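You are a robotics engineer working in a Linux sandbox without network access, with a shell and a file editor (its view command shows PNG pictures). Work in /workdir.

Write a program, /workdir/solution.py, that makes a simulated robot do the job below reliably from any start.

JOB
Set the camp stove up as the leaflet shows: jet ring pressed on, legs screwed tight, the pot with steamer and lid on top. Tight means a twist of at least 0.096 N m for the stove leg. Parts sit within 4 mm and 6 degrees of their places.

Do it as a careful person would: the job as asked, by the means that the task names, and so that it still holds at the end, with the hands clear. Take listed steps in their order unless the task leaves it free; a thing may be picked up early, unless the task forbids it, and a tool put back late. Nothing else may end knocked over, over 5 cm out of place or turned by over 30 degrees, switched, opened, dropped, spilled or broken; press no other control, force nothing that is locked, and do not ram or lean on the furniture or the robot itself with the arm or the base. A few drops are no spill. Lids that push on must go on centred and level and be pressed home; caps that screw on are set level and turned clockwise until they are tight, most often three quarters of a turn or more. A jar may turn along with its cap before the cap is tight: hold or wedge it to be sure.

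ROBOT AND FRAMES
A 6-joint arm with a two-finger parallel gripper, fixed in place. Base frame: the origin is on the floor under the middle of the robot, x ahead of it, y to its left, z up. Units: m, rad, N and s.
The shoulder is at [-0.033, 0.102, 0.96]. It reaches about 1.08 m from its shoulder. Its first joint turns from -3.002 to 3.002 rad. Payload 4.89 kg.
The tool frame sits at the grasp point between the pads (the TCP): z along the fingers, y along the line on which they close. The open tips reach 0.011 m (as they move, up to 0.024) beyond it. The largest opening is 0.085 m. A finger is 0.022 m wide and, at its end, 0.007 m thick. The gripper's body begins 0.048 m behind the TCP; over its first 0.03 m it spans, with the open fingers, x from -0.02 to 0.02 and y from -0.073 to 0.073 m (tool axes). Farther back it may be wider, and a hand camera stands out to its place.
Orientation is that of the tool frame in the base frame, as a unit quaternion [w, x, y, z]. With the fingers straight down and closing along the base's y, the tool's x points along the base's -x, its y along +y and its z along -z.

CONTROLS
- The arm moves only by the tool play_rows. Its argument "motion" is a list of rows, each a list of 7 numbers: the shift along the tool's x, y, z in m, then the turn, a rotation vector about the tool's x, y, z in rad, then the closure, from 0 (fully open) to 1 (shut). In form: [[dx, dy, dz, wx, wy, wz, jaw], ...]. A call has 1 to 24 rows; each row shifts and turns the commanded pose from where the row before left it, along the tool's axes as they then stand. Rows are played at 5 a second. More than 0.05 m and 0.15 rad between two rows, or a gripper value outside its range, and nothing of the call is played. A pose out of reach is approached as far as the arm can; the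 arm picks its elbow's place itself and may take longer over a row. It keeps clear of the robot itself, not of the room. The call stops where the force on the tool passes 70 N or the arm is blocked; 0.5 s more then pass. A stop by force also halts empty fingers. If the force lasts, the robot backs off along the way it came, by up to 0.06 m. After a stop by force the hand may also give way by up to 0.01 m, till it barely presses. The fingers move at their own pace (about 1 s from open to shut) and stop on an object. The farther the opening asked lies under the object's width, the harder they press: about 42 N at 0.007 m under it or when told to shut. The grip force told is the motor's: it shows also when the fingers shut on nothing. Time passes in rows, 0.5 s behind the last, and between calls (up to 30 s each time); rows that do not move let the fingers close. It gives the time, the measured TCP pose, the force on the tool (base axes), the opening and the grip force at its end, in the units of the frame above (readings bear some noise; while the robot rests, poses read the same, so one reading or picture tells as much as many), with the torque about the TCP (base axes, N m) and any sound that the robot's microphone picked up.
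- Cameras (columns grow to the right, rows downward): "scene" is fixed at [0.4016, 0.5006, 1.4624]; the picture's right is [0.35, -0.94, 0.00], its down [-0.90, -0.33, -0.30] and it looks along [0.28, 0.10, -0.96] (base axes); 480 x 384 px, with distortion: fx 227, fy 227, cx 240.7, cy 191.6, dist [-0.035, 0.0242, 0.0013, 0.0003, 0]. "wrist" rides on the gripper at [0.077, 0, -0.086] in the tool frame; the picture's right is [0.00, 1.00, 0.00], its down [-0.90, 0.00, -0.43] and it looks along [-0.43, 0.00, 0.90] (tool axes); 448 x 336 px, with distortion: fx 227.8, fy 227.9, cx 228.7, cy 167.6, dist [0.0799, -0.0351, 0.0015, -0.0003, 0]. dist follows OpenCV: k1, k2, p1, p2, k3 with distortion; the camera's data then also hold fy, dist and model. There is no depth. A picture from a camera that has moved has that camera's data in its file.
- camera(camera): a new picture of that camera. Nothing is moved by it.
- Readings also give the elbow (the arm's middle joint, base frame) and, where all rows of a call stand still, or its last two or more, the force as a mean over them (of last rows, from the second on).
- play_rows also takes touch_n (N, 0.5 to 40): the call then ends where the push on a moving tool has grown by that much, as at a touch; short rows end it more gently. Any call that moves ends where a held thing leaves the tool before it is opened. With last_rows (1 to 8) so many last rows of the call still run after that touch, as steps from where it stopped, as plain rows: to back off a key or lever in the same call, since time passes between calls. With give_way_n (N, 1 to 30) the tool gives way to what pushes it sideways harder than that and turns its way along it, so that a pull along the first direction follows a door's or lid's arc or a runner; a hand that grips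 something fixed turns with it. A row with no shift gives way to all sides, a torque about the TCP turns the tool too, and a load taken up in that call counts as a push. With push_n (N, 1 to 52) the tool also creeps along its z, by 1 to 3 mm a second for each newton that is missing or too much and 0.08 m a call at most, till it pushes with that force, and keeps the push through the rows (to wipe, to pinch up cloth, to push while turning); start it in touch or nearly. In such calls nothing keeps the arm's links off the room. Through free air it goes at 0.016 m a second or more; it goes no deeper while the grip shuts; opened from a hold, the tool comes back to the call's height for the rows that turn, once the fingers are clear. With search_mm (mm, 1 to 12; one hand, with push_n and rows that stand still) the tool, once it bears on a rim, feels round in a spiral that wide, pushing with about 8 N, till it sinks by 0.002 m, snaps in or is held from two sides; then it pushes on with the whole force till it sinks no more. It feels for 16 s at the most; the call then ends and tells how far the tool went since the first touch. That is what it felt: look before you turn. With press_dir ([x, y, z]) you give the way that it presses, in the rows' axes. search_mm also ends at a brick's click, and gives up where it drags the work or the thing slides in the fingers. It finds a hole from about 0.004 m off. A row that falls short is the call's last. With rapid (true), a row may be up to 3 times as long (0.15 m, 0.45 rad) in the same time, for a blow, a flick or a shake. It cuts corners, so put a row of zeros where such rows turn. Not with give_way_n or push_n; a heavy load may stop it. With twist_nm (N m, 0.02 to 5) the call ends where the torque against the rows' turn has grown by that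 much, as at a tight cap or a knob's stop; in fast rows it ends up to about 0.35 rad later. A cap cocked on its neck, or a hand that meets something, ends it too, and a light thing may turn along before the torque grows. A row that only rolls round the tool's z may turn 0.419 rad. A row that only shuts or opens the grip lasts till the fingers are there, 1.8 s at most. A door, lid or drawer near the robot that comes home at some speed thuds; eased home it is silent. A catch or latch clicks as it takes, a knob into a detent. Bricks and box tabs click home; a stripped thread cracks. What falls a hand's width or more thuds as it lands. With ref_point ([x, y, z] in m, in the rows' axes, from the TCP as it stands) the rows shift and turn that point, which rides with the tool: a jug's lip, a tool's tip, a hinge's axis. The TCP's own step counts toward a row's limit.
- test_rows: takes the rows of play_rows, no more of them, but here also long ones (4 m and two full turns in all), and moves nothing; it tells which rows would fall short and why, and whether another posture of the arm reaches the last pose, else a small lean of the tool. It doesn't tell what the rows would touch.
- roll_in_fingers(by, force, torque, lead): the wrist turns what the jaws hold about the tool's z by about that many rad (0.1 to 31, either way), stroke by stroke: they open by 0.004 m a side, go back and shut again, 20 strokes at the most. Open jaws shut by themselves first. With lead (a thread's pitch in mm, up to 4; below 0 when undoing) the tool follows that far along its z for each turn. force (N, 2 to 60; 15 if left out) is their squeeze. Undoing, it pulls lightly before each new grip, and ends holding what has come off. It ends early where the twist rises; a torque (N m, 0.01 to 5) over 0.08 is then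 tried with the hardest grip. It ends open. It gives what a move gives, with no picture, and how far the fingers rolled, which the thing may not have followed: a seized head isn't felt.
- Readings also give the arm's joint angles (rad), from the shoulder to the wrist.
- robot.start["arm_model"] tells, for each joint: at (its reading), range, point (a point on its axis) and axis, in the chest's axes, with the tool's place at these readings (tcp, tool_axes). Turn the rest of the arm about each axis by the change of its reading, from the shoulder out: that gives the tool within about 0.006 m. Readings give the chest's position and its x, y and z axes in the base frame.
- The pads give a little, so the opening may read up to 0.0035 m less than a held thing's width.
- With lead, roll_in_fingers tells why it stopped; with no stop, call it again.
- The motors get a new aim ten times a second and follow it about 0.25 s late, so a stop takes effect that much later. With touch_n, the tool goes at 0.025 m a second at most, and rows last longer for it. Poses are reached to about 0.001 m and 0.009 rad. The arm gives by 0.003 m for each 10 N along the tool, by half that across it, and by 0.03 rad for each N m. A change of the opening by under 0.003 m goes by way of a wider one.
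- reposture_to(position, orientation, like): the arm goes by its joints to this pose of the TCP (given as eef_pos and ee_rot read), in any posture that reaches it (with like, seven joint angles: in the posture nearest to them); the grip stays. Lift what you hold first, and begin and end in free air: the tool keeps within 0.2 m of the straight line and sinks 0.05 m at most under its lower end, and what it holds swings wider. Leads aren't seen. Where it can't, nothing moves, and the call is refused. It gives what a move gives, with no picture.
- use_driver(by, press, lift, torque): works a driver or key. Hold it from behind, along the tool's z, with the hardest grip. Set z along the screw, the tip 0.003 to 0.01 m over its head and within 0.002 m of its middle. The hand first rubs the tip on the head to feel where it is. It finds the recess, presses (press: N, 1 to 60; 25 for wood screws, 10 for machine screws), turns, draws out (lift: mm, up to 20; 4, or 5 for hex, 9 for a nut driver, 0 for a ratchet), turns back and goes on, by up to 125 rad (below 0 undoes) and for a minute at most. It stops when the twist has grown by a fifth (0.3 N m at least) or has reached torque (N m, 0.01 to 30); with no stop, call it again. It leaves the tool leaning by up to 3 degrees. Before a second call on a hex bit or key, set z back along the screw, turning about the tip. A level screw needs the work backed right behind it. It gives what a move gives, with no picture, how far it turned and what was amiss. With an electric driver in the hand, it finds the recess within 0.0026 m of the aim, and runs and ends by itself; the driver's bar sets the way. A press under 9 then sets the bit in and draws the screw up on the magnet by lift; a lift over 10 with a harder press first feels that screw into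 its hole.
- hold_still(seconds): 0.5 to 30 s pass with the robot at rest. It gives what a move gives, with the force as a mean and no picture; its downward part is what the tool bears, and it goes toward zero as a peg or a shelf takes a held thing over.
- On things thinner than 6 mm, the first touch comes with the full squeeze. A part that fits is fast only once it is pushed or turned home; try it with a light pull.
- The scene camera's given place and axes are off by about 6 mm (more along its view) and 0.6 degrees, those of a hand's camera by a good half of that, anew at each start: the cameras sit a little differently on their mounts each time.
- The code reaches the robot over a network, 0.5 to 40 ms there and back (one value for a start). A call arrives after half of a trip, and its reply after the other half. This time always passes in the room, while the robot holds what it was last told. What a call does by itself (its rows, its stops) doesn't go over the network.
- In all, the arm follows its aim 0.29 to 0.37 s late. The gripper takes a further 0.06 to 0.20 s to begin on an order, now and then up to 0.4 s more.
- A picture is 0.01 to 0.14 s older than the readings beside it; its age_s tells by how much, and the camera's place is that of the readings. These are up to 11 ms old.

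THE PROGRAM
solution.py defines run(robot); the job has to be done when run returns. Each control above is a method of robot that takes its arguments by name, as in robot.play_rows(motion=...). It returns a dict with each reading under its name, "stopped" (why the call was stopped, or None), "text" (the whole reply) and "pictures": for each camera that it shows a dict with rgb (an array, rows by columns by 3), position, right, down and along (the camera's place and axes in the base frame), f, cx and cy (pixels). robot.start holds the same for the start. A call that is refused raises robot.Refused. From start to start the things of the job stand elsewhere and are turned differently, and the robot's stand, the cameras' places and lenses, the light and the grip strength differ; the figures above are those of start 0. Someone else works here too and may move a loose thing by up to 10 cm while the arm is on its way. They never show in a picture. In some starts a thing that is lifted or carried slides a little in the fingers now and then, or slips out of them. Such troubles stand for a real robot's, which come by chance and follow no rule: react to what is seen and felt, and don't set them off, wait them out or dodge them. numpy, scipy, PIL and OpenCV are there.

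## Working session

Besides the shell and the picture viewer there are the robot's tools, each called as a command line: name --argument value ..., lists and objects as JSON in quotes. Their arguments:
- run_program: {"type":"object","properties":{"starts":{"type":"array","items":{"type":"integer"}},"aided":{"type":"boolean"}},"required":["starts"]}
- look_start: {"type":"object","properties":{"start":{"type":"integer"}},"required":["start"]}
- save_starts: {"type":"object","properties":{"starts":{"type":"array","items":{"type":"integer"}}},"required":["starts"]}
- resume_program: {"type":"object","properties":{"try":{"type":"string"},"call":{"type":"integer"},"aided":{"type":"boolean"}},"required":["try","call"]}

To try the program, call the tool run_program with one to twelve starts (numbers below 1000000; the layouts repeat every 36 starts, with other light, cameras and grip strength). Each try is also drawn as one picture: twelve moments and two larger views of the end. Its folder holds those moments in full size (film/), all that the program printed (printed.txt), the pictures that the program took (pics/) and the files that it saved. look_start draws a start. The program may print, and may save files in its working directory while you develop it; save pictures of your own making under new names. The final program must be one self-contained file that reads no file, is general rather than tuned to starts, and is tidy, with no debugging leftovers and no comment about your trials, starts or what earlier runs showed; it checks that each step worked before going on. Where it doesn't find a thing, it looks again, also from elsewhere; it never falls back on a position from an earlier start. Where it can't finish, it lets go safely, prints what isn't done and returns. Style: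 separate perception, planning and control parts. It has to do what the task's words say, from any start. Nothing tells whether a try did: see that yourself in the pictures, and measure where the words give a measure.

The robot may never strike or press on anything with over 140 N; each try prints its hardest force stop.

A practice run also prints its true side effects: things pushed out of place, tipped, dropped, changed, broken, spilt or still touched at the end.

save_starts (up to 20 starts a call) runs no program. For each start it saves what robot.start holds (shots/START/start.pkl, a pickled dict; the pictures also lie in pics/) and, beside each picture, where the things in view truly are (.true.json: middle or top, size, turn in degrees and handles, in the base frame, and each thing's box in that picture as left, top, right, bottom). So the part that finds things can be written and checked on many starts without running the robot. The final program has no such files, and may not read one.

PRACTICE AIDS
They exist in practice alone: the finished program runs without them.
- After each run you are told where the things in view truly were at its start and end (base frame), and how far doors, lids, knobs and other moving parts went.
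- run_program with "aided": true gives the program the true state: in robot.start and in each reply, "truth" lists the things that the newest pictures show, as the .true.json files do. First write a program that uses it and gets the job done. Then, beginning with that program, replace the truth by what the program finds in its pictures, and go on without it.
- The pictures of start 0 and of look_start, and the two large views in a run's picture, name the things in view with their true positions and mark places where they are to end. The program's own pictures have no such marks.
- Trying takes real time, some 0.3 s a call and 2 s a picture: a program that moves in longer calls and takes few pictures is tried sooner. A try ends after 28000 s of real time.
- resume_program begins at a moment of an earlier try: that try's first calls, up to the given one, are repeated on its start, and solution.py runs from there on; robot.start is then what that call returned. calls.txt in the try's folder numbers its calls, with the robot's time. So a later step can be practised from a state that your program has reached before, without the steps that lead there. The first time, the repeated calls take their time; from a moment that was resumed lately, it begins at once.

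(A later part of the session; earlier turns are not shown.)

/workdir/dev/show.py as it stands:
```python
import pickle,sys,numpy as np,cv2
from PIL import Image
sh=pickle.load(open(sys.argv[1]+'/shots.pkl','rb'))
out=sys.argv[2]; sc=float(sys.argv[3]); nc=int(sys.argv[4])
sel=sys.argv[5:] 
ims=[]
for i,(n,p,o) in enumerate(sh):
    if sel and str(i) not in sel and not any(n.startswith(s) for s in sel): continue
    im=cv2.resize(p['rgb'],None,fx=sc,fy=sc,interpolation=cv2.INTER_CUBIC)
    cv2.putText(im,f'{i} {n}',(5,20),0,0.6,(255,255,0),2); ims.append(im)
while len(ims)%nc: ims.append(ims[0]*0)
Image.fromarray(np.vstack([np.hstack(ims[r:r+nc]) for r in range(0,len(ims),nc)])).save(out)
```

```bash
cd /workdir; sed -n '21,306p' runs/015_start5/log.txt | grep -v "screw_tight 1  " | sed -e "s/'e foot', //; s/the commanded pose is now the measured one//; s/the tool went since the first touch/went/" | cut -c1-260 | awk 'NR<62 || /shield|trivet|pot|steamer|lid|by/' | cut -c1-235 | grep -v "travel\|approach" | head -150
```

```text
23 31.9 burner pick/close_on 1  [501.  331.7 831.2] q6 -0.243 F [-1.3, -0.6, 0.0] T -0.01 w 76.4  
24 32.9 burner pick/close_on 1  [501.8 332.6 804.3] q6 -0.243 F [0.1, 0.0, 0.5] T -0.01 w 76.4  
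25 33.8 burner pick/close_on 1  [501.6 332.4 801.2] q6 -0.243 F [0.2, 0.2, 0.3] T 0.0 w 76.4  
26 34.6 burner pick/close_on 1  [502.5 331.2 800.3] q6 -0.246 F [0.1, -0.7, -0.9] T 0.01 w 76.4  
27 36.9 burner pick/close_on 8 {'touch_n': 5} [502.7 330.2 771.4] q6 -0.246 F [0.1, -0.1, -0.6] T -0.02 w 76.4  
28 39.0 burner pick/close_on 1  [503.1 330.2 771.6] q6 -0.248 F [-0.1, -0.4, -1.0] T 0.01 w 55.1  
29 40.2 burner pick 3  [502.5 330.1 799.7] q6 -0.248 F [0.4, 0.7, -1.5] T -0.02 w 55.1  
31 PIC 11 burner insert/line_up [([0.574, 0.437, 0.751], 0.74, -43.0, 0), ('burner', [0.576, 0.436, 0.821], 0.803, -99.0, 0)]
32 43.0 burner insert/line_up 1  [577.2 437.  799. ] q6 -0.199 F [0.3, 0.4, -1.1] T -0.02 w 55.1  
33 43.9 burner insert/line_up 1  [575.7 437.4 795.4] q6 -0.197 F [0.0, -0.2, -0.8] T 0.01 w 55.1  
34 44.7 burner insert/line_up 1  [574.8 437.5 796.1] q6 -0.197 F [0.7, -1.0, -1.1] T -0.04 w 55.1  
35 45.6 burner insert/line_up 1  [573.4 436.9 794.9] q6 -0.197 F [0.2, -0.7, -1.4] T 0.01 w 55.1  
36 PIC 12 burner insert/line_up [([0.574, 0.437, 0.751], 0.74, -43.0, 0), ('burner', [0.574, 0.437, 0.781], 0.763, -99.0, 0)]
37 47.2 burner insert 4 {'touch_n': 3} [573.7 436.1 783.6] q6 -0.199 F [0.8, 0.5, -0.1] T 0.0 w 55.0 stopped in row 4: the force on the tool changed by as much as was asked; the commanded pose now lies on the row's line, as far along a
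38 48.2 burner let_go 1  [573.7 436.1 783.6] q6 -0.199 F [0.2, -0.3, 0.0] T 0.03 w 66.5  
39 49.7 burner withdraw 4  [571.6 437.3 845.4] q6 -0.195 F [-0.4, -0.2, 0.4] T 0.0 w 66.5  
40 51.0 burner withdraw 1  [571.7 437.3 845.4] q6 -0.195 F [0.1, 0.3, 0.0] T 0.01 w 85.1  
41 PIC 13 burner  [([0.574, 0.437, 0.751], 0.74, -43.0, 0), ('burner', [0.574, 0.436, 0.77], 0.752, -99.0, 0)]
44 54.7 wick tube pick/close_on 1  [364.6 501.5 838.5] q6 -0.229 F [0.6, 0.6, 1.5] T 0.02 w 53.4  
45 55.6 wick tube pick/close_on 1  [364.8 502.6 811.6] q6 -0.229 F [0.0, 0.4, 0.7] T -0.01 w 53.4  
46 56.5 wick tube pick/close_on 1  [364.1 502.2 807.3] q6 -0.229 F [0.4, 0.2, 0.3] T 0.0 w 53.4  
47 58.1 wick tube pick/close_on 5 {'touch_n': 5} [363.8 501.2 791.3] q6 -0.229 F [0.6, 0.5, 0.4] T 0.0 w 53.4  
48 59.6 wick tube pick/close_on 1  [363.8 501.2 791.4] q6 -0.229 F [0.1, -0.5, 0.6] T 0.04 w 32.6  
49 60.6 wick tube pick 2  [364.8 500.9 815.2] q6 -0.23 F [0.6, 0.0, -0.7] T -0.02 w 32.6  
51 PIC 15 wick tube insert/line_up [([0.574, 0.437, 0.751], 0.74, -43.0, 0), ('k tube', [0.574, 0.437, 0.855], 0.835, -111.0, 0)]
52 64.0 wick tube insert/line_up 1  [574.2 435.2 851. ] q6 -0.204 F [-0.6, -0.8, 0.1] T -0.01 w 32.6  
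53 64.9 wick tube insert/line_up 1  [573.9 435.2 846.7] q6 -0.204 F [0.3, 0.8, 0.4] T 0.03 w 32.6  
54 65.7 wick tube insert/line_up 1  [573.  435.4 844.7] q6 -0.202 F [-0.4, -0.2, 0.2] T 0.05 w 32.6  
55 66.6 wick tube insert/line_up 1  [572.1 436.7 844.8] q6 -0.201 F [0.4, 0.5, -0.6] T -0.02 w 32.6  
56 PIC 16 wick tube insert/line_up [([0.574, 0.437, 0.751], 0.74, -43.0, 0), ('k tube', [0.573, 0.438, 0.813], 0.793, -111.0, 0)]
57 67.9 wick tube insert 11 {'touch_n': 3} [572.8 436.2 837.5] q6 -0.202 F [0.0, -0.9, 0.2] T -0.03 w 32.6 stopped in row 4: the force on the tool changed by as much as was asked; the commanded pose now lies on the row's line, as far a
58 77.7 wick tube insert 3 {'push_n': 8, 'search_mm': 3} [571.5 434.7 812.1] q6 -0.202 F [0.6, 0.9, 0.1] T 0.01 w 31.5 stopped in row 3: it sank and bears again, or is held from two sides;  {'went': [-0.0017, -0.0017, 0.0007], 'stopped
59 78.7 wick tube let_go 1  [571.6 434.6 812. ] q6 -0.202 F [1.2, -0.2, -0.7] T -0.01 w 43.1  
60 80.0 wick tube withdraw 3  [572.2 435.6 861.5] q6 -0.202 F [0.3, 0.4, -0.4] T -0.01 w 43.1  
61 81.5 wick tube withdraw 1  [572.2 435.6 861.4] q6 -0.202 F [-0.6, 0.3, 1.3] T 0.01 w 85.3  
62 PIC 17 wick tube  [([0.574, 0.437, 0.751], 0.74, -43.0, 0), ('k tube', [0.573, 0.437, 0.776], 0.756, -100.0, 0)]
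65 85.0 jet ring pick/close_on 1  [382.4 390.6 814.2] q6 -0.267 F [-0.7, 0.4, -0.5] T -0.02 w 77.3  
66 85.9 jet ring pick/close_on 1  [382.7 391.  787.1] q6 -0.267 F [0.2, 0.2, -0.5] T -0.02 w 77.3  
67 86.7 jet ring pick/close_on 1  [382.7 390.8 784.1] q6 -0.267 F [-1.0, -0.4, -0.1] T 0.0 w 77.3  
68 87.6 jet ring pick/close_on 1  [383.  392.  785.2] q6 -0.265 F [0.8, 0.1, -0.4] T 0.0 w 77.3  
69 89.4 jet ring pick/close_on 6 {'touch_n': 5} [382.6 392.2 764.1] q6 -0.265 F [-0.2, 0.6, 0.2] T -0.01 w 77.3  
70 91.3 jet ring pick/close_on 1  [382.5 392.2 764.1] q6 -0.264 F [-0.2, -0.4, 0.2] T -0.01 w 57.0  
71 92.6 jet ring pick 3  [383.1 392.8 789.7] q6 -0.265 F [0.7, -0.3, -0.6] T 0.01 w 57.0  
73 PIC 19 jet ring insert/line_up [([0.574, 0.437, 0.751], 0.74, -43.0, 0), ('t ring', [0.574, 0.438, 0.845], 0.835, -142.0, 0)]
74 96.0 jet ring insert/line_up 1  [573.2 438.2 824.1] q6 -0.195 F [-0.4, 0.0, 0.5] T 0.02 w 57.0  
75 96.8 jet ring insert/line_up 1  [573.1 438.2 821. ] q6 -0.195 F [0.7, 0.5, -0.4] T 0.01 w 57.0  
76 97.7 jet ring insert/line_up 1  [573.9 437.  818.9] q6 -0.199 F [-0.7, 0.0, 0.3] T 0.0 w 57.0  
77 PIC 20 jet ring insert/line_up [([0.574, 0.437, 0.751], 0.74, -43.0, 0), ('t ring', [0.574, 0.437, 0.805], 0.795, -142.0, 0)]
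78 99.3 jet ring insert 5 {'touch_n': 3} [573.8 436.9 804.5] q6 -0.199 F [-0.2, -0.1, -1.6] T -0.03 w 57.0 stopped in row 5: the force on the tool changed by as much as was asked; the commanded pose now lies on the row's line, as far a
79 100.6 jet ring insert 3 {'push_n': 15} [574.3 437.2 801.4] q6 -0.199 F [-2.2, -0.6, 10.7] T 0.05 w 57.0  
80 102.1 jet ring let_go 1  [574.4 437.2 801.4] q6 -0.199 F [-0.7, 0.8, 0.3] T 0.0 w 67.1  
81 103.5 jet ring withdraw 4  [574.3 436.5 849.1] q6 -0.199 F [-0.4, 0.0, 0.7] T 0.0 w 67.1  
99 123.7 leg insert 5 {'touch_n': 3} [605.3 470.5 836.3] q6 -0.19 F [0.3, 0.1, -0.5] T 0.0 w 15.9 stopped in row 4: the force on the tool changed by as much as was asked; the commanded pose now lies on the row's line, as far along as t
103 196.5 leg screw_tight 0 {'by': 31, 'lead': 1.0, 'torque': 0.13} [603.5 469.2 833.7] q6 2.615 F [0.1, -0.7, -0.4] T 0.03 w 25.2  {'fingers rolled': 18.5, 'strokes': 7}
113 241.9 leg screw_tight 0 {'by': 31, 'lead': 1.0, 'torque': 0.13} [603.4 469.7 832.5] q6 0.443 F [-0.5, -0.1, 0.3] T 0.02 w 25.2 the twist at the wrist rose to the torque asked for {'fingers rolled': 6.091, 'strokes': 4}
140 272.4 leg insert 5 {'touch_n': 3} [588.7 392.6 843.4] q6 -0.209 F [0.4, 0.7, 0.9] T 0.01 w 15.5 stopped in row 4: the force on the tool changed by as much as was asked; the commanded pose now lies on the row's line, as far along as
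144 344.2 leg screw_tight 0 {'by': 31, 'lead': 1.0, 'torque': 0.13} [585.9 392.9 833.7] q6 2.592 F [-0.8, -0.7, 0.9] T -0.02 w 24.8  {'fingers rolled': 18.5, 'strokes': 7}
154 389.5 leg screw_tight 0 {'by': 31, 'lead': 1.0, 'torque': 0.13} [585.7 392.8 834. ] q6 0.23 F [0.1, 0.0, -0.1] T 0.03 w 25.4 the twist at the wrist rose to the torque asked for {'fingers rolled': 6.074, 'strokes': 4}
178 417.4 leg insert 4 {'touch_n': 3} [528.  446.  836.8] q6 -0.209 F [0.5, -0.1, 0.1] T 0.01 w 16.1 stopped in row 4: the force on the tool changed by as much as was asked; the commanded pose now lies on the row's line, as far along a
181 483.2 leg screw_tight 0 {'by': 31, 'lead': 1.0, 'torque': 0.13} [527.9 445.7 835.3] q6 2.585 F [0.2, 0.4, 0.3] T 0.02 w 25.4  {'fingers rolled': 18.5, 'strokes': 7}
191 529.4 leg screw_tight 0 {'by': 31, 'lead': 1.0, 'torque': 0.13} [527.6 445.7 834. ] q6 0.361 F [1.0, -0.2, -0.6] T 0.03 w 25.3 the twist at the wrist rose to the torque asked for {'fingers rolled': 6.074, 'strokes': 4}
204 543.2 wind shield pick/close_on 1  [568.4 282.2 855.7] q6 -0.14 F [0.2, -0.3, -0.9] T 0.04 w 22.3  
205 544.0 wind shield pick/close_on 1  [569.4 282.8 830.1] q6 -0.14 F [-1.0, 0.4, -0.9] T 0.02 w 23.0  
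206 544.9 wind shield pick/close_on 1  [569.3 282.9 827.2] q6 -0.14 F [-0.1, -0.7, -0.6] T 0.01 w 23.0  
207 545.7 wind shield pick/close_on 1  [568.1 283.3 827.1] q6 -0.138 F [0.0, 1.2, 0.2] T -0.03 w 23.0  
208 548.0 wind shield pick/close_on 8 {'touch_n': 5} [567.9 282.5 799.5] q6 -0.14 F [-1.0, -1.0, 0.0] T 0.02 w 23.0  
209 549.4 wind shield pick/close_on 1  [567.8 282.5 799.5] q6 -0.14 F [0.1, 0.4, -0.2] T 0.0 w 1.6  
210 550.7 wind shield pick 3  [566.9 283.6 827.9] q6 -0.138 F [-0.6, -0.1, -1.1] T 0.03 w 1.6  
212 PIC 35 wind shield insert/line_up [([0.572, 0.436, 0.751], 0.74, -43.0, 0), ('shield', [0.573, 0.437, 0.914], 0.885, -151.0, 0)]
213 554.3 wind shield insert/line_up 1  [554.4 492.1 908.7] q6 0.281 F [0.1, 0.0, -1.0] T -0.01 w 1.6  
214 555.1 wind shield insert/line_up 1  [554.5 492.1 906.2] q6 0.281 F [-0.1, -0.3, -0.1] T 0.02 w 1.6  
215 PIC 36 wind shield insert/line_up [([0.572, 0.436, 0.751], 0.74, -43.0, 0), ('shield', [0.573, 0.437, 0.876], 0.846, -151.0, 0)]
216 560.6 wind shield insert 24 {'touch_n': 3} [554.  492.4 811.4] q6 0.283 F [0.5, 0.0, -1.3] T 0.01 w 1.6  
217 561.6 wind shield insert 1 {'touch_n': 3} [554.  492.4 811.2] q6 0.283 F [0.0, -0.3, 0.8] T 0.0 w 1.6 stopped in row 1: the force on the tool changed by as much as was asked; the commanded pose now lies on the row's line, as far al
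218 562.7 wind shield let_go 1  [554.  492.4 811.2] q6 0.283 F [0.8, -0.5, -0.2] T -0.01 w 12.7  
219 564.1 wind shield withdraw 4  [553.4 491.5 872.7] q6 0.283 F [-1.0, -0.4, 0.4] T -0.01 w 12.7  
220 566.0 wind shield withdraw 1  [553.7 491.5 872.7] q6 0.283 F [0.3, -0.1, -0.9] T 0.0 w 84.9  
221 PIC 37 wind shield  [([0.572, 0.436, 0.751], 0.74, -43.0, 0), ('shield', [0.572, 0.437, 0.781], 0.752, -151.0, 0)]
224 569.4 trivet pick/close_on 1  [274.9 555.9 797. ] q6 -0.126 F [1.0, -0.4, -0.4] T 0.02 w 84.9  
225 570.3 trivet pick/close_on 1  [275.3 557.2 770.4] q6 -0.126 F [0.2, 0.4, 0.1] T 0.02 w 84.9  
226 571.1 trivet pick/close_on 1  [275.2 557.1 768.3] q6 -0.126 F [0.0, 0.5, -0.4] T 0.03 w 84.9  
227 572.0 trivet pick/close_on 1  [276.3 557.1 769.3] q6 -0.127 F [-0.5, 0.1, 0.0] T -0.03 w 84.9  
228 572.9 trivet pick/close_on 1  [275.5 558.1 769.5] q6 -0.126 F [0.4, -0.4, 0.1] T -0.03 w 84.9  
229 574.3 trivet pick/close_on 4 {'touch_n': 5} [275.2 557.4 756.1] q6 -0.126 F [0.4, 0.1, -0.3] T -0.01 w 84.9  
230 576.2 trivet pick/close_on 1  [275.2 557.3 756.2] q6 -0.126 F [-0.2, 0.2, -0.6] T 0.0 w 73.8  
231 577.3 trivet pick 2  [275.5 557.9 777.9] q6 -0.126 F [-0.4, 0.1, -2.2] T -0.01 w 73.8  
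233 PIC 39 trivet insert/line_up [([0.572, 0.436, 0.751], 0.74, -43.0, 0), ('trivet', [0.576, 0.424, 0.891], 0.886, -163.0, 0)]
234 581.2 trivet insert/line_up 1  [576.1 419.9 866.8] q6 0.176 F [-1.1, -0.3, -0.7] T -0.04 w 73.8  
235 582.1 trivet insert/line_up 1  [575.5 420.  862.8] q6 0.178 F [-0.5, 0.2, -2.2] T -0.01 w 73.8  
236 583.0 trivet insert/line_up 1  [576.2 419.9 860.9] q6 0.176 F [0.7, 0.2, -1.8] T -0.04 w 73.8  
237 583.8 trivet insert/line_up 1  [575.2 419.1 862. ] q6 0.176 F [-0.5, -0.2, -1.0] T 0.01 w 73.8  
238 PIC 40 trivet insert/line_up [([0.572, 0.436, 0.751], 0.74, -43.0, 0), ('trivet', [0.575, 0.425, 0.851], 0.846, -163.0, 0)]
239 586.0 trivet insert 6 {'touch_n': 3} [575.5 419.6 838.3] q6 0.176 F [0.6, 0.7, -0.5] T 0.02 w 73.8 stopped in row 6: the force on the tool changed by as much as was asked; the commanded pose now lies on the row's line, as far along
240 587.2 trivet let_go 1  [575.5 419.6 838.3] q6 0.176 F [0.1, 0.1, 0.8] T -0.01 w 85.2  
241 588.5 trivet withdraw 3  [576.4 419.3 883.6] q6 0.176 F [0.1, 0.3, 0.4] T -0.01 w 85.2  
242 589.4 trivet withdraw 1  [576.4 419.3 883.4] q6 0.176 F [0.2, 0.4, -0.3] T 0.02 w 85.2  
243 PIC 41 trivet  [([0.572, 0.436, 0.751], 0.74, -43.0, 0), ('trivet', [0.575, 0.425, 0.827], 0.822, -163.0, 0)]
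246 592.3 pot pick/close_on 1  [718.8 350.  856. ] q6 -0.182 F [0.6, -0.7, -0.6] T 0.0 w 85.2  
247 593.2 pot pick/close_on 1  [719.4 351.4 828.8] q6 -0.18 F [1.1, -0.6, -0.3] T -0.05 w 85.2  
248 594.1 pot pick/close_on 1  [719.3 351.1 825.8] q6 -0.18 F [0.0, -0.5, -0.7] T 0.03 w 85.2  
249 594.9 pot pick/close_on 1  [719.8 349.2 823.9] q6 -0.183 F [-1.3, 0.3, 0.2] T -0.01 w 85.2  
250 595.8 pot pick/close_on 1  [718.9 350.5 822.8] q6 -0.182 F [-0.3, -0.2, 0.3] T 0.02 w 85.2  
251 598.0 pot pick/close_on 8 {'touch_n': 5} [719.1 350.5 794.1] q6 -0.182 F [0.4, -0.2, -0.1] T -0.01 w 85.2  
252 599.9 pot pick/close_on 1  [719.1 350.4 794.4] q6 -0.182 F [0.0, 0.1, 0.5] T -0.01 w 77.6  
253 601.2 pot pick 3  [719.2 350.1 823.4] q6 -0.182 F [-0.2, -0.5, -1.2] T -0.03 w 77.6  
255 PIC 43 pot insert/line_up [([0.572, 0.436, 0.751], 0.74, -43.0, 0), ('el pot', [0.572, 0.436, 0.919], 0.886, 143.0, 0), ('ot lid', [0.754, 0.178, 0.753], 0.74, 160.0, 0)]
256 604.5 pot insert/line_up 1  [572.  436.3 903.6] q6 -0.208 F [0.0, 0.0, -1.7] T -0.03 w 77.6  
257 605.4 pot insert/line_up 1  [572.1 436.3 900.6] q6 -0.208 F [-0.5, 0.2, -1.3] T -0.03 w 77.6  
258 PIC 44 pot insert/line_up [([0.572, 0.436, 0.751], 0.74, -43.0, 0), ('el pot', [0.572, 0.436, 0.879], 0.846, 143.0, 0), ('ot lid', [0.754, 0.178, 0.753], 0.74, 160.0, 0)]
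259 606.8 pot insert 4 {'touch_n': 3} [572.4 435.4 886.4] q6 -0.208 F [0.8, 0.2, -0.3] T -0.03 w 77.6  
260 607.9 pot let_go 1  [572.4 435.4 886.4] q6 -0.208 F [-0.9, -0.4, 0.6] T 0.05 w 85.1  
261 609.4 pot withdraw 4  [572.2 435.5 948.2] q6 -0.208 F [-0.4, -0.2, 1.0] T 0.01 w 85.1  
262 610.2 pot withdraw 1  [572.2 435.7 948. ] q6 -0.208 F [0.3, 0.7, 0.0] T 0.02 w 85.1  
263 PIC 45 pot  [([0.572, 0.436, 0.751], 0.74, -43.0, 0), ('el pot', [0.572, 0.435, 0.865], 0.832, 143.0, 0), ('ot lid', [0.754, 0.178, 0.753], 0.74, 160.0, 0)]
266 614.3 steamer pick/close_on 1  [856.9 299.  828.6] q6 -0.159 F [-0.3, 0.7, 0.1] T 0.02 w 85.1  
267 615.2 steamer pick/close_on 1  [857.2 299.  801.5] q6 -0.159 F [0.9, 0.2, 0.0] T -0.02 w 85.1  
268 616.0 steamer pick/close_on 1  [857.2 299.  798. ] q6 -0.159 F [-0.5, 0.0, -0.2] T 0.05 w 85.1  
269 616.9 steamer pick/close_on 1  [857.5 300.1 798. ] q6 -0.157 F [0.5, 0.2, 0.9] T 0.01 w 85.1  
270 618.3 steamer pick/close_on 4 {'touch_n': 5} [858.8 300.5 782.3] q6 -0.157 F [0.6, -0.5, -0.2] T -0.03 w 85.1  
271 620.2 steamer pick/close_on 1  [858.8 300.5 782.6] q6 -0.157 F [-1.2, 0.8, 0.3] T 0.02 w 79.0  
272 621.3 steamer pick 2  [859.3 300.6 805.5] q6 -0.157 F [0.3, 0.2, 0.2] T 0.02 w 79.0  
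274 PIC 47 steamer insert/line_up [([0.572, 0.436, 0.751], 0.74, -43.0, 0), ('basket', [0.573, 0.435, 0.967], 0.947, -28.0, 0)]
275 625.5 steamer insert/line_up 1  [573.1 435.  952.8] q6 -0.206 F [0.6, 0.2, -1.0] T -0.02 w 79.0  
276 626.3 steamer insert/line_up 1  [573.4 436.3 949.7] q6 -0.206 F [0.7, -0.3, -2.0] T -0.02 w 79.0  
277 627.2 steamer insert/line_up 1  [573.4 436.3 949.7] q6 -0.206 F [-0.3, 0.4, -0.8] T 0.01 w 79.0  
278 628.1 steamer insert/line_up 1  [572.7 436.3 950.5] q6 -0.204 F [-0.9, 0.0, -1.0] T -0.02 w 79.0  
279 PIC 48 steamer insert/line_up [([0.572, 0.436, 0.751], 0.74, -43.0, 0), ('basket', [0.572, 0.436, 0.928], 0.907, -28.0, 0)]
280 631.0 steamer insert 10 {'touch_n': 3} [572.9 436.6 914.8] q6 -0.204 F [-1.2, -0.2, -0.1] T -0.02 w 79.0 stopped in row 10: the force on the tool changed by as much as was asked; the commanded pose now lies on the row's line, as fa
281 632.0 steamer let_go 1  [572.9 436.6 914.8] q6 -0.204 F [0.5, 1.3, -1.0] T 0.02 w 85.3  
282 633.3 steamer withdraw 3  [573.9 437.5 963.2] q6 -0.204 F [1.0, 0.2, 0.4] T 0.0 w 85.3  
283 634.2 steamer withdraw 1  [574.  437.4 962.9] q6 -0.204 F [0.9, -0.4, 0.0] T 0.02 w 85.3  
284 PIC 49 steamer  [([0.572, 0.436, 0.751], 0.74, -43.0, 0), ('basket', [0.572, 0.436, 0.892], 0.872, -28.0, 0)]
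287 639.2 lid pick/close_on 1  [754.5 178.4 827.5] q6 -0.192 F [0.2, 0.4, 0.1] T -0.03 w 38.2  
288 640.0 lid pick/close_on 1  [754.9 178.4 800.3] q6 -0.192 F [-0.1, -0.7, 0.1] T -0.02 w 38.2  
289 640.9 lid pick/close_on 1  [755.6 178.2 797.2] q6 -0.192 F [-0.1, -0.5, 0.1] T 0.04 w 38.2  
290 641.7 lid pick/close_on 1  [754.5 178.5 797.1] q6 -0.192 F [-1.0, 0.4, -0.3] T 0.03 w 38.2  
291 643.6 lid pick/close_on 6 {'touch_n': 5} [754.6 179.3 776.4] q6 -0.192 F [0.4, -0.5, 0.0] T 0.01 w 38.2  
292 645.0 lid pick/close_on 1  [754.6 179.3 776.5] q6 -0.192 F [0.1, 0.6, -0.9] T -0.01 w 17.6  
293 646.3 lid pick 3  [753.2 179.5 801.5] q6 -0.19 F [0.4, -1.1, 0.4] T 0.04 w 17.6  
295 PIC 51 lid insert/line_up [([0.572, 0.436, 0.751], 0.74, -43.0, 0), ('ot lid', [0.572, 0.437, 0.976], 0.962, -174.0, 0)]
296 652.5 lid insert/line_up 1  [570.9 436.  961.6] q6 -0.199 F [0.3, 0.5, -1.1] T -0.01 w 17.6  
297 653.3 lid insert/line_up 1  [571.1 436.9 958.1] q6 -0.199 F [0.3, -0.7, -0.8] T 0.01 w 17.6  
298 654.2 lid insert/line_up 1  [572.3 436.8 957.9] q6 -0.199 F [0.5, -0.4, 0.4] T 0.0 w 17.6  
299 PIC 52 lid insert/line_up [([0.572, 0.436, 0.751], 0.74, -43.0, 0), ('ot lid', [0.572, 0.436, 0.935], 0.921, -174.0, 0)]
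300 655.7 lid insert 4 {'touch_n': 3} [572.4 436.7 941.9] q6 -0.201 F [-0.3, -1.1, -0.1] T 0.0 w 17.6  
301 656.9 lid let_go 1  [572.4 436.8 942. ] q6 -0.201 F [0.2, 0.3, 0.3] T -0.02 w 27.6  
302 658.4 lid withdraw 4  [571.7 435.8 994.3] q6 -0.201 F [-0.2, 0.3, -0.1] T 0.0 w 27.6  
303 660.0 lid withdraw 1  [572.  436.1 994.6] q6 -0.201 F [-0.2, 0.0, 0.0] T -0.01 w 85.2  
304 PIC 53 lid  [([0.572, 0.436, 0.751], 0.74, -43.0, 0), ('ot lid', [0.572, 0.436, 0.919], 0.905, -174.0, 0)]
```

```bash
cd /workdir; for s in 0 15 22; do grep -v "^ \|^Trace\|^$" runs/015_start$s/log.txt | tail -n 6 | cut -c1-260; done
```

```text
77 98.9 jet ring insert 5 {'touch_n': 3} [595.3 602.7 811.1] q6 -0.169 F [-0.1, 0.4, -0.4] T 0.02 w 56.7 stopped in row 4: the force on the tool changed by as much as was asked; the commanded pose now lies on the row's line, as far along as the tool got {'stop
78 100.9 jet ring insert 3 {'push_n': 8, 'search_mm': 3} [595.2 602.3 804.4] q6 -0.169 F [0.2, 1.4, 1.0] T 0.02 w 56.7 stopped in row 3: it sank and bears again, or is held from two sides; the commanded pose is now the measured one {'the tool went since the fi
79 102.1 jet ring insert 3 {'push_n': 15} [595.3 602.4 804.3] q6 -0.169 F [-3.1, -2.4, 14.9] T 0.04 w 56.7  
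80 103.5 jet ring let_go 1  [595.4 602.5 803.3] q6 -0.169 F [0.8, 0.0, 0.4] T -0.01 w 66.6  
81 105.0 jet ring withdraw 4  [595.3 602.6 849.3] q6 -0.169 F [-0.6, -0.4, 0.1] T -0.02 w 66.6  
<run_path>.Setback: the arm did not get where it was sent
74 PIC 20 jet ring insert/line_up [('e foot', [0.69, 0.631, 0.751], 0.74, -50.0, 0), ('t ring', [0.69, 0.631, 0.805], 0.795, 100.0, 0)]
75 84.5 jet ring insert 5 {'touch_n': 3} [689.6 630.6 803.6] q6 -0.152 F [0.1, 1.2, -0.2] T -0.01 w 56.1 stopped in row 5: the force on the tool changed by as much as was asked; the commanded pose now lies on the row's line, as far along as the tool got {'hear
76 85.7 jet ring insert 3 {'push_n': 15} [689.7 630.8 803.4] q6 -0.15 F [-3.0, -1.4, 17.3] T -0.01 w 56.1  
77 87.3 jet ring let_go 1  [689.8 630.7 802.5] q6 -0.15 F [0.0, -0.9, -0.1] T 0.0 w 67.2  
78 88.7 jet ring withdraw 4  [689.9 630.7 847.3] q6 -0.15 F [-0.6, -0.1, -0.3] T -0.01 w 67.2  
<run_path>.Setback: the arm did not get where it was sent
77 96.9 jet ring withdraw 4  [633.4 627.2 852.3] q6 -0.171 F [-0.3, 0.2, -0.9] T 0.04 w 66.8  
78 98.1 jet ring withdraw 1  [633.4 627.2 852.3] q6 -0.171 F [0.5, 0.5, -0.6] T 0.04 w 85.0  
79 PIC 21 jet ring  [('e foot', [0.636, 0.636, 0.751], 0.74, -45.0, 0), ('t ring', [0.637, 0.636, 0.79], 0.78, -12.0, 0)]
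80 101.7 leg bring_foot_within_reach/travel 14  [591.8 585.2 840.5] q6 -1.738 F [-0.9, -0.2, -1.0] T 0.01 w 85.0  
81 103.5 leg bring_foot_within_reach/close_on 1  [591.9 585.2 840.1] q6 -1.738 F [0.4, -0.2, 0.4] T 0.04 w 13.4  
<run_path>.Setback: the arm did not get where it was sent
```

View /workdir/runs/015_start5/film.png

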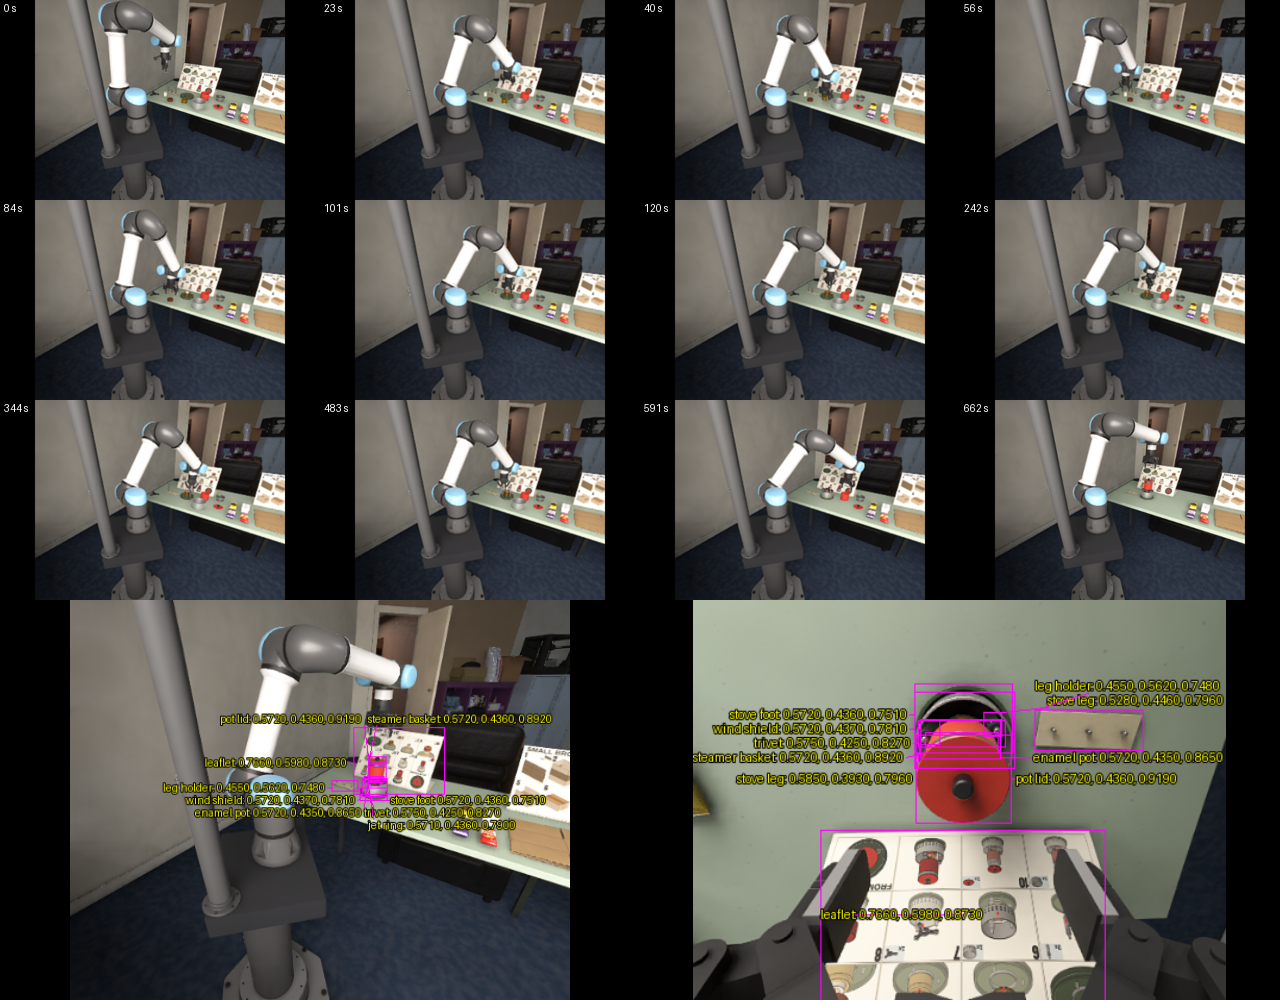

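```bash
cd /workdir; grep "screw_tight" runs/015_start5/log.txt | awk '{for(i=1;i<=NF;i++){if($i=="T")t=$(i+1); if($i=="q6")q=$(i+1); if($i=="w")w=$(i+1)}; printf "%s:q%s/T%s/w%s  ",$1,q,t,w} END{print ""}'; grep -h heard runs/015*/log.txt | sed 's/.*\(.heard[^,}]*\).*/\1/'; grep -h "PIC.*leg " runs/015_start5/log.txt | grep -v "pick\|insert" | cut -c1-330;  python3 dev/show.py runs/015_start5 v/a.png 1 4 34 35 36 37 38 39 40 41 43 44 45 47 48 49 52 53
```

```text
102:q-0.18/T0.06/w26.1  103:q2.615/T0.03/w25.2  104:q0.998/T0.01/w25.2  105:q0.998/T0.06/w15.9  106:q1.063/T0.0/w15.9  107:q1.119/T0.02/w15.9  108:q1.182/T0.0/w15.9  109:q1.239/T0.02/w15.9  110:q1.302/T0.03/w15.9  111:q1.36/T0.01/w15.9  112:q1.36/T0.04/w25.9  113:q0.443/T0.02/w25.2  114:q0.44/T-0.01/w25.2  115:q0.442/T-0.06/w15.7  116:q0.49/T0.19/w15.7  117:q0.553/T0.1/w15.7  118:q0.613/T0.16/w15.7  119:q0.677/T0.09/w15.7  120:q0.677/T0.0/w26.2  143:q-0.209/T-0.04/w25.7  144:q2.592/T-0.02/w24.8  145:q0.998/T-0.02/w24.8  146:q0.997/T0.0/w15.5  147:q1.061/T0.0/w15.5  148:q1.117/T0.0/w15.5  149:q1.18/T0.01/w15.5  150:q1.236/T0.04/w15.5  151:q1.299/T0.03/w15.5  152:q1.356/T0.02/w15.5  153:q1.356/T0.01/w25.7  154:q0.23/T0.03/w25.4  155:q0.23/T0.01/w25.4  156:q0.232/T-0.08/w16.2  157:q0.283/T0.18/w16.2  158:q0.344/T0.15/w16.2  159:q0.403/T0.12/w16.2  160:q0.468/T0.09/w16.2  161:q0.468/T0.01/w26.2  180:q-0.209/T-0.01/w25.7  181:q2.585/T0.02/w25.4  182:q0.995/T0.0/w25.4  183:q0.993/T-0.01/w15.9  184:q1.052/T0.05/w15.9  185:q1.108/T0.0/w15.9  186:q1.173/T0.04/w15.9  187:q1.23/T-0.01/w15.9  188:q1.292/T0.03/w15.9  189:q1.356/T0.02/w15.9  190:q1.356/T0.0/w25.9  191:q0.361/T0.03/w25.3  192:q0.361/T0.0/w25.3  193:q0.363/T0.01/w15.6  194:q0.415/T0.1/w15.9  195:q0.475/T0.19/w15.9  196:q0.536/T0.16/w15.9  197:q0.595/T0.13/w15.9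  198:q0.604/T0.03/w26.2  
'heard': 'snap'
'heard': 'snap'
'heard': 'snap'
'heard': 'snap'
123 PIC 25 leg  [('e foot', [0.573, 0.436, 0.751], 0.74, -42.0, 0), ('ve leg', [0.425, 0.6, 0.789], 0.745, -53.0, 0), ('ve leg', [0.455, 0.562, 0.789], 0.745, -53.0, 0), ('ve leg', [0.603, 0.469, 0.796], 0.752, -93.0, 0), ('holder', [0.455, 0.562, 0.748], 0.74, -53.0, 0)]
164 PIC 29 leg  [('e foot', [0.573, 0.436, 0.751], 0.74, -43.0, 0), ('ve leg', [0.425, 0.6, 0.789], 0.745, -53.0, 0), ('ve leg', [0.586, 0.393, 0.796], 0.752, -86.0, 0), ('ve leg', [0.603, 0.469, 0.796], 0.752, -93.0, 0), ('holder', [0.455, 0.562, 0.748], 0.74, -53.0, 0)]
201 PIC 33 leg  [('e foot', [0.572, 0.436, 0.751], 0.74, -43.0, 0), ('ve leg', [0.528, 0.446, 0.796], 0.752, -68.0, 0), ('ve leg', [0.585, 0.393, 0.796], 0.752, -86.0, 0), ('ve leg', [0.602, 0.469, 0.796], 0.752, -93.0, 0), ('holder', [0.455, 0.562, 0.748], 0.74, -53.0, 0)]
```

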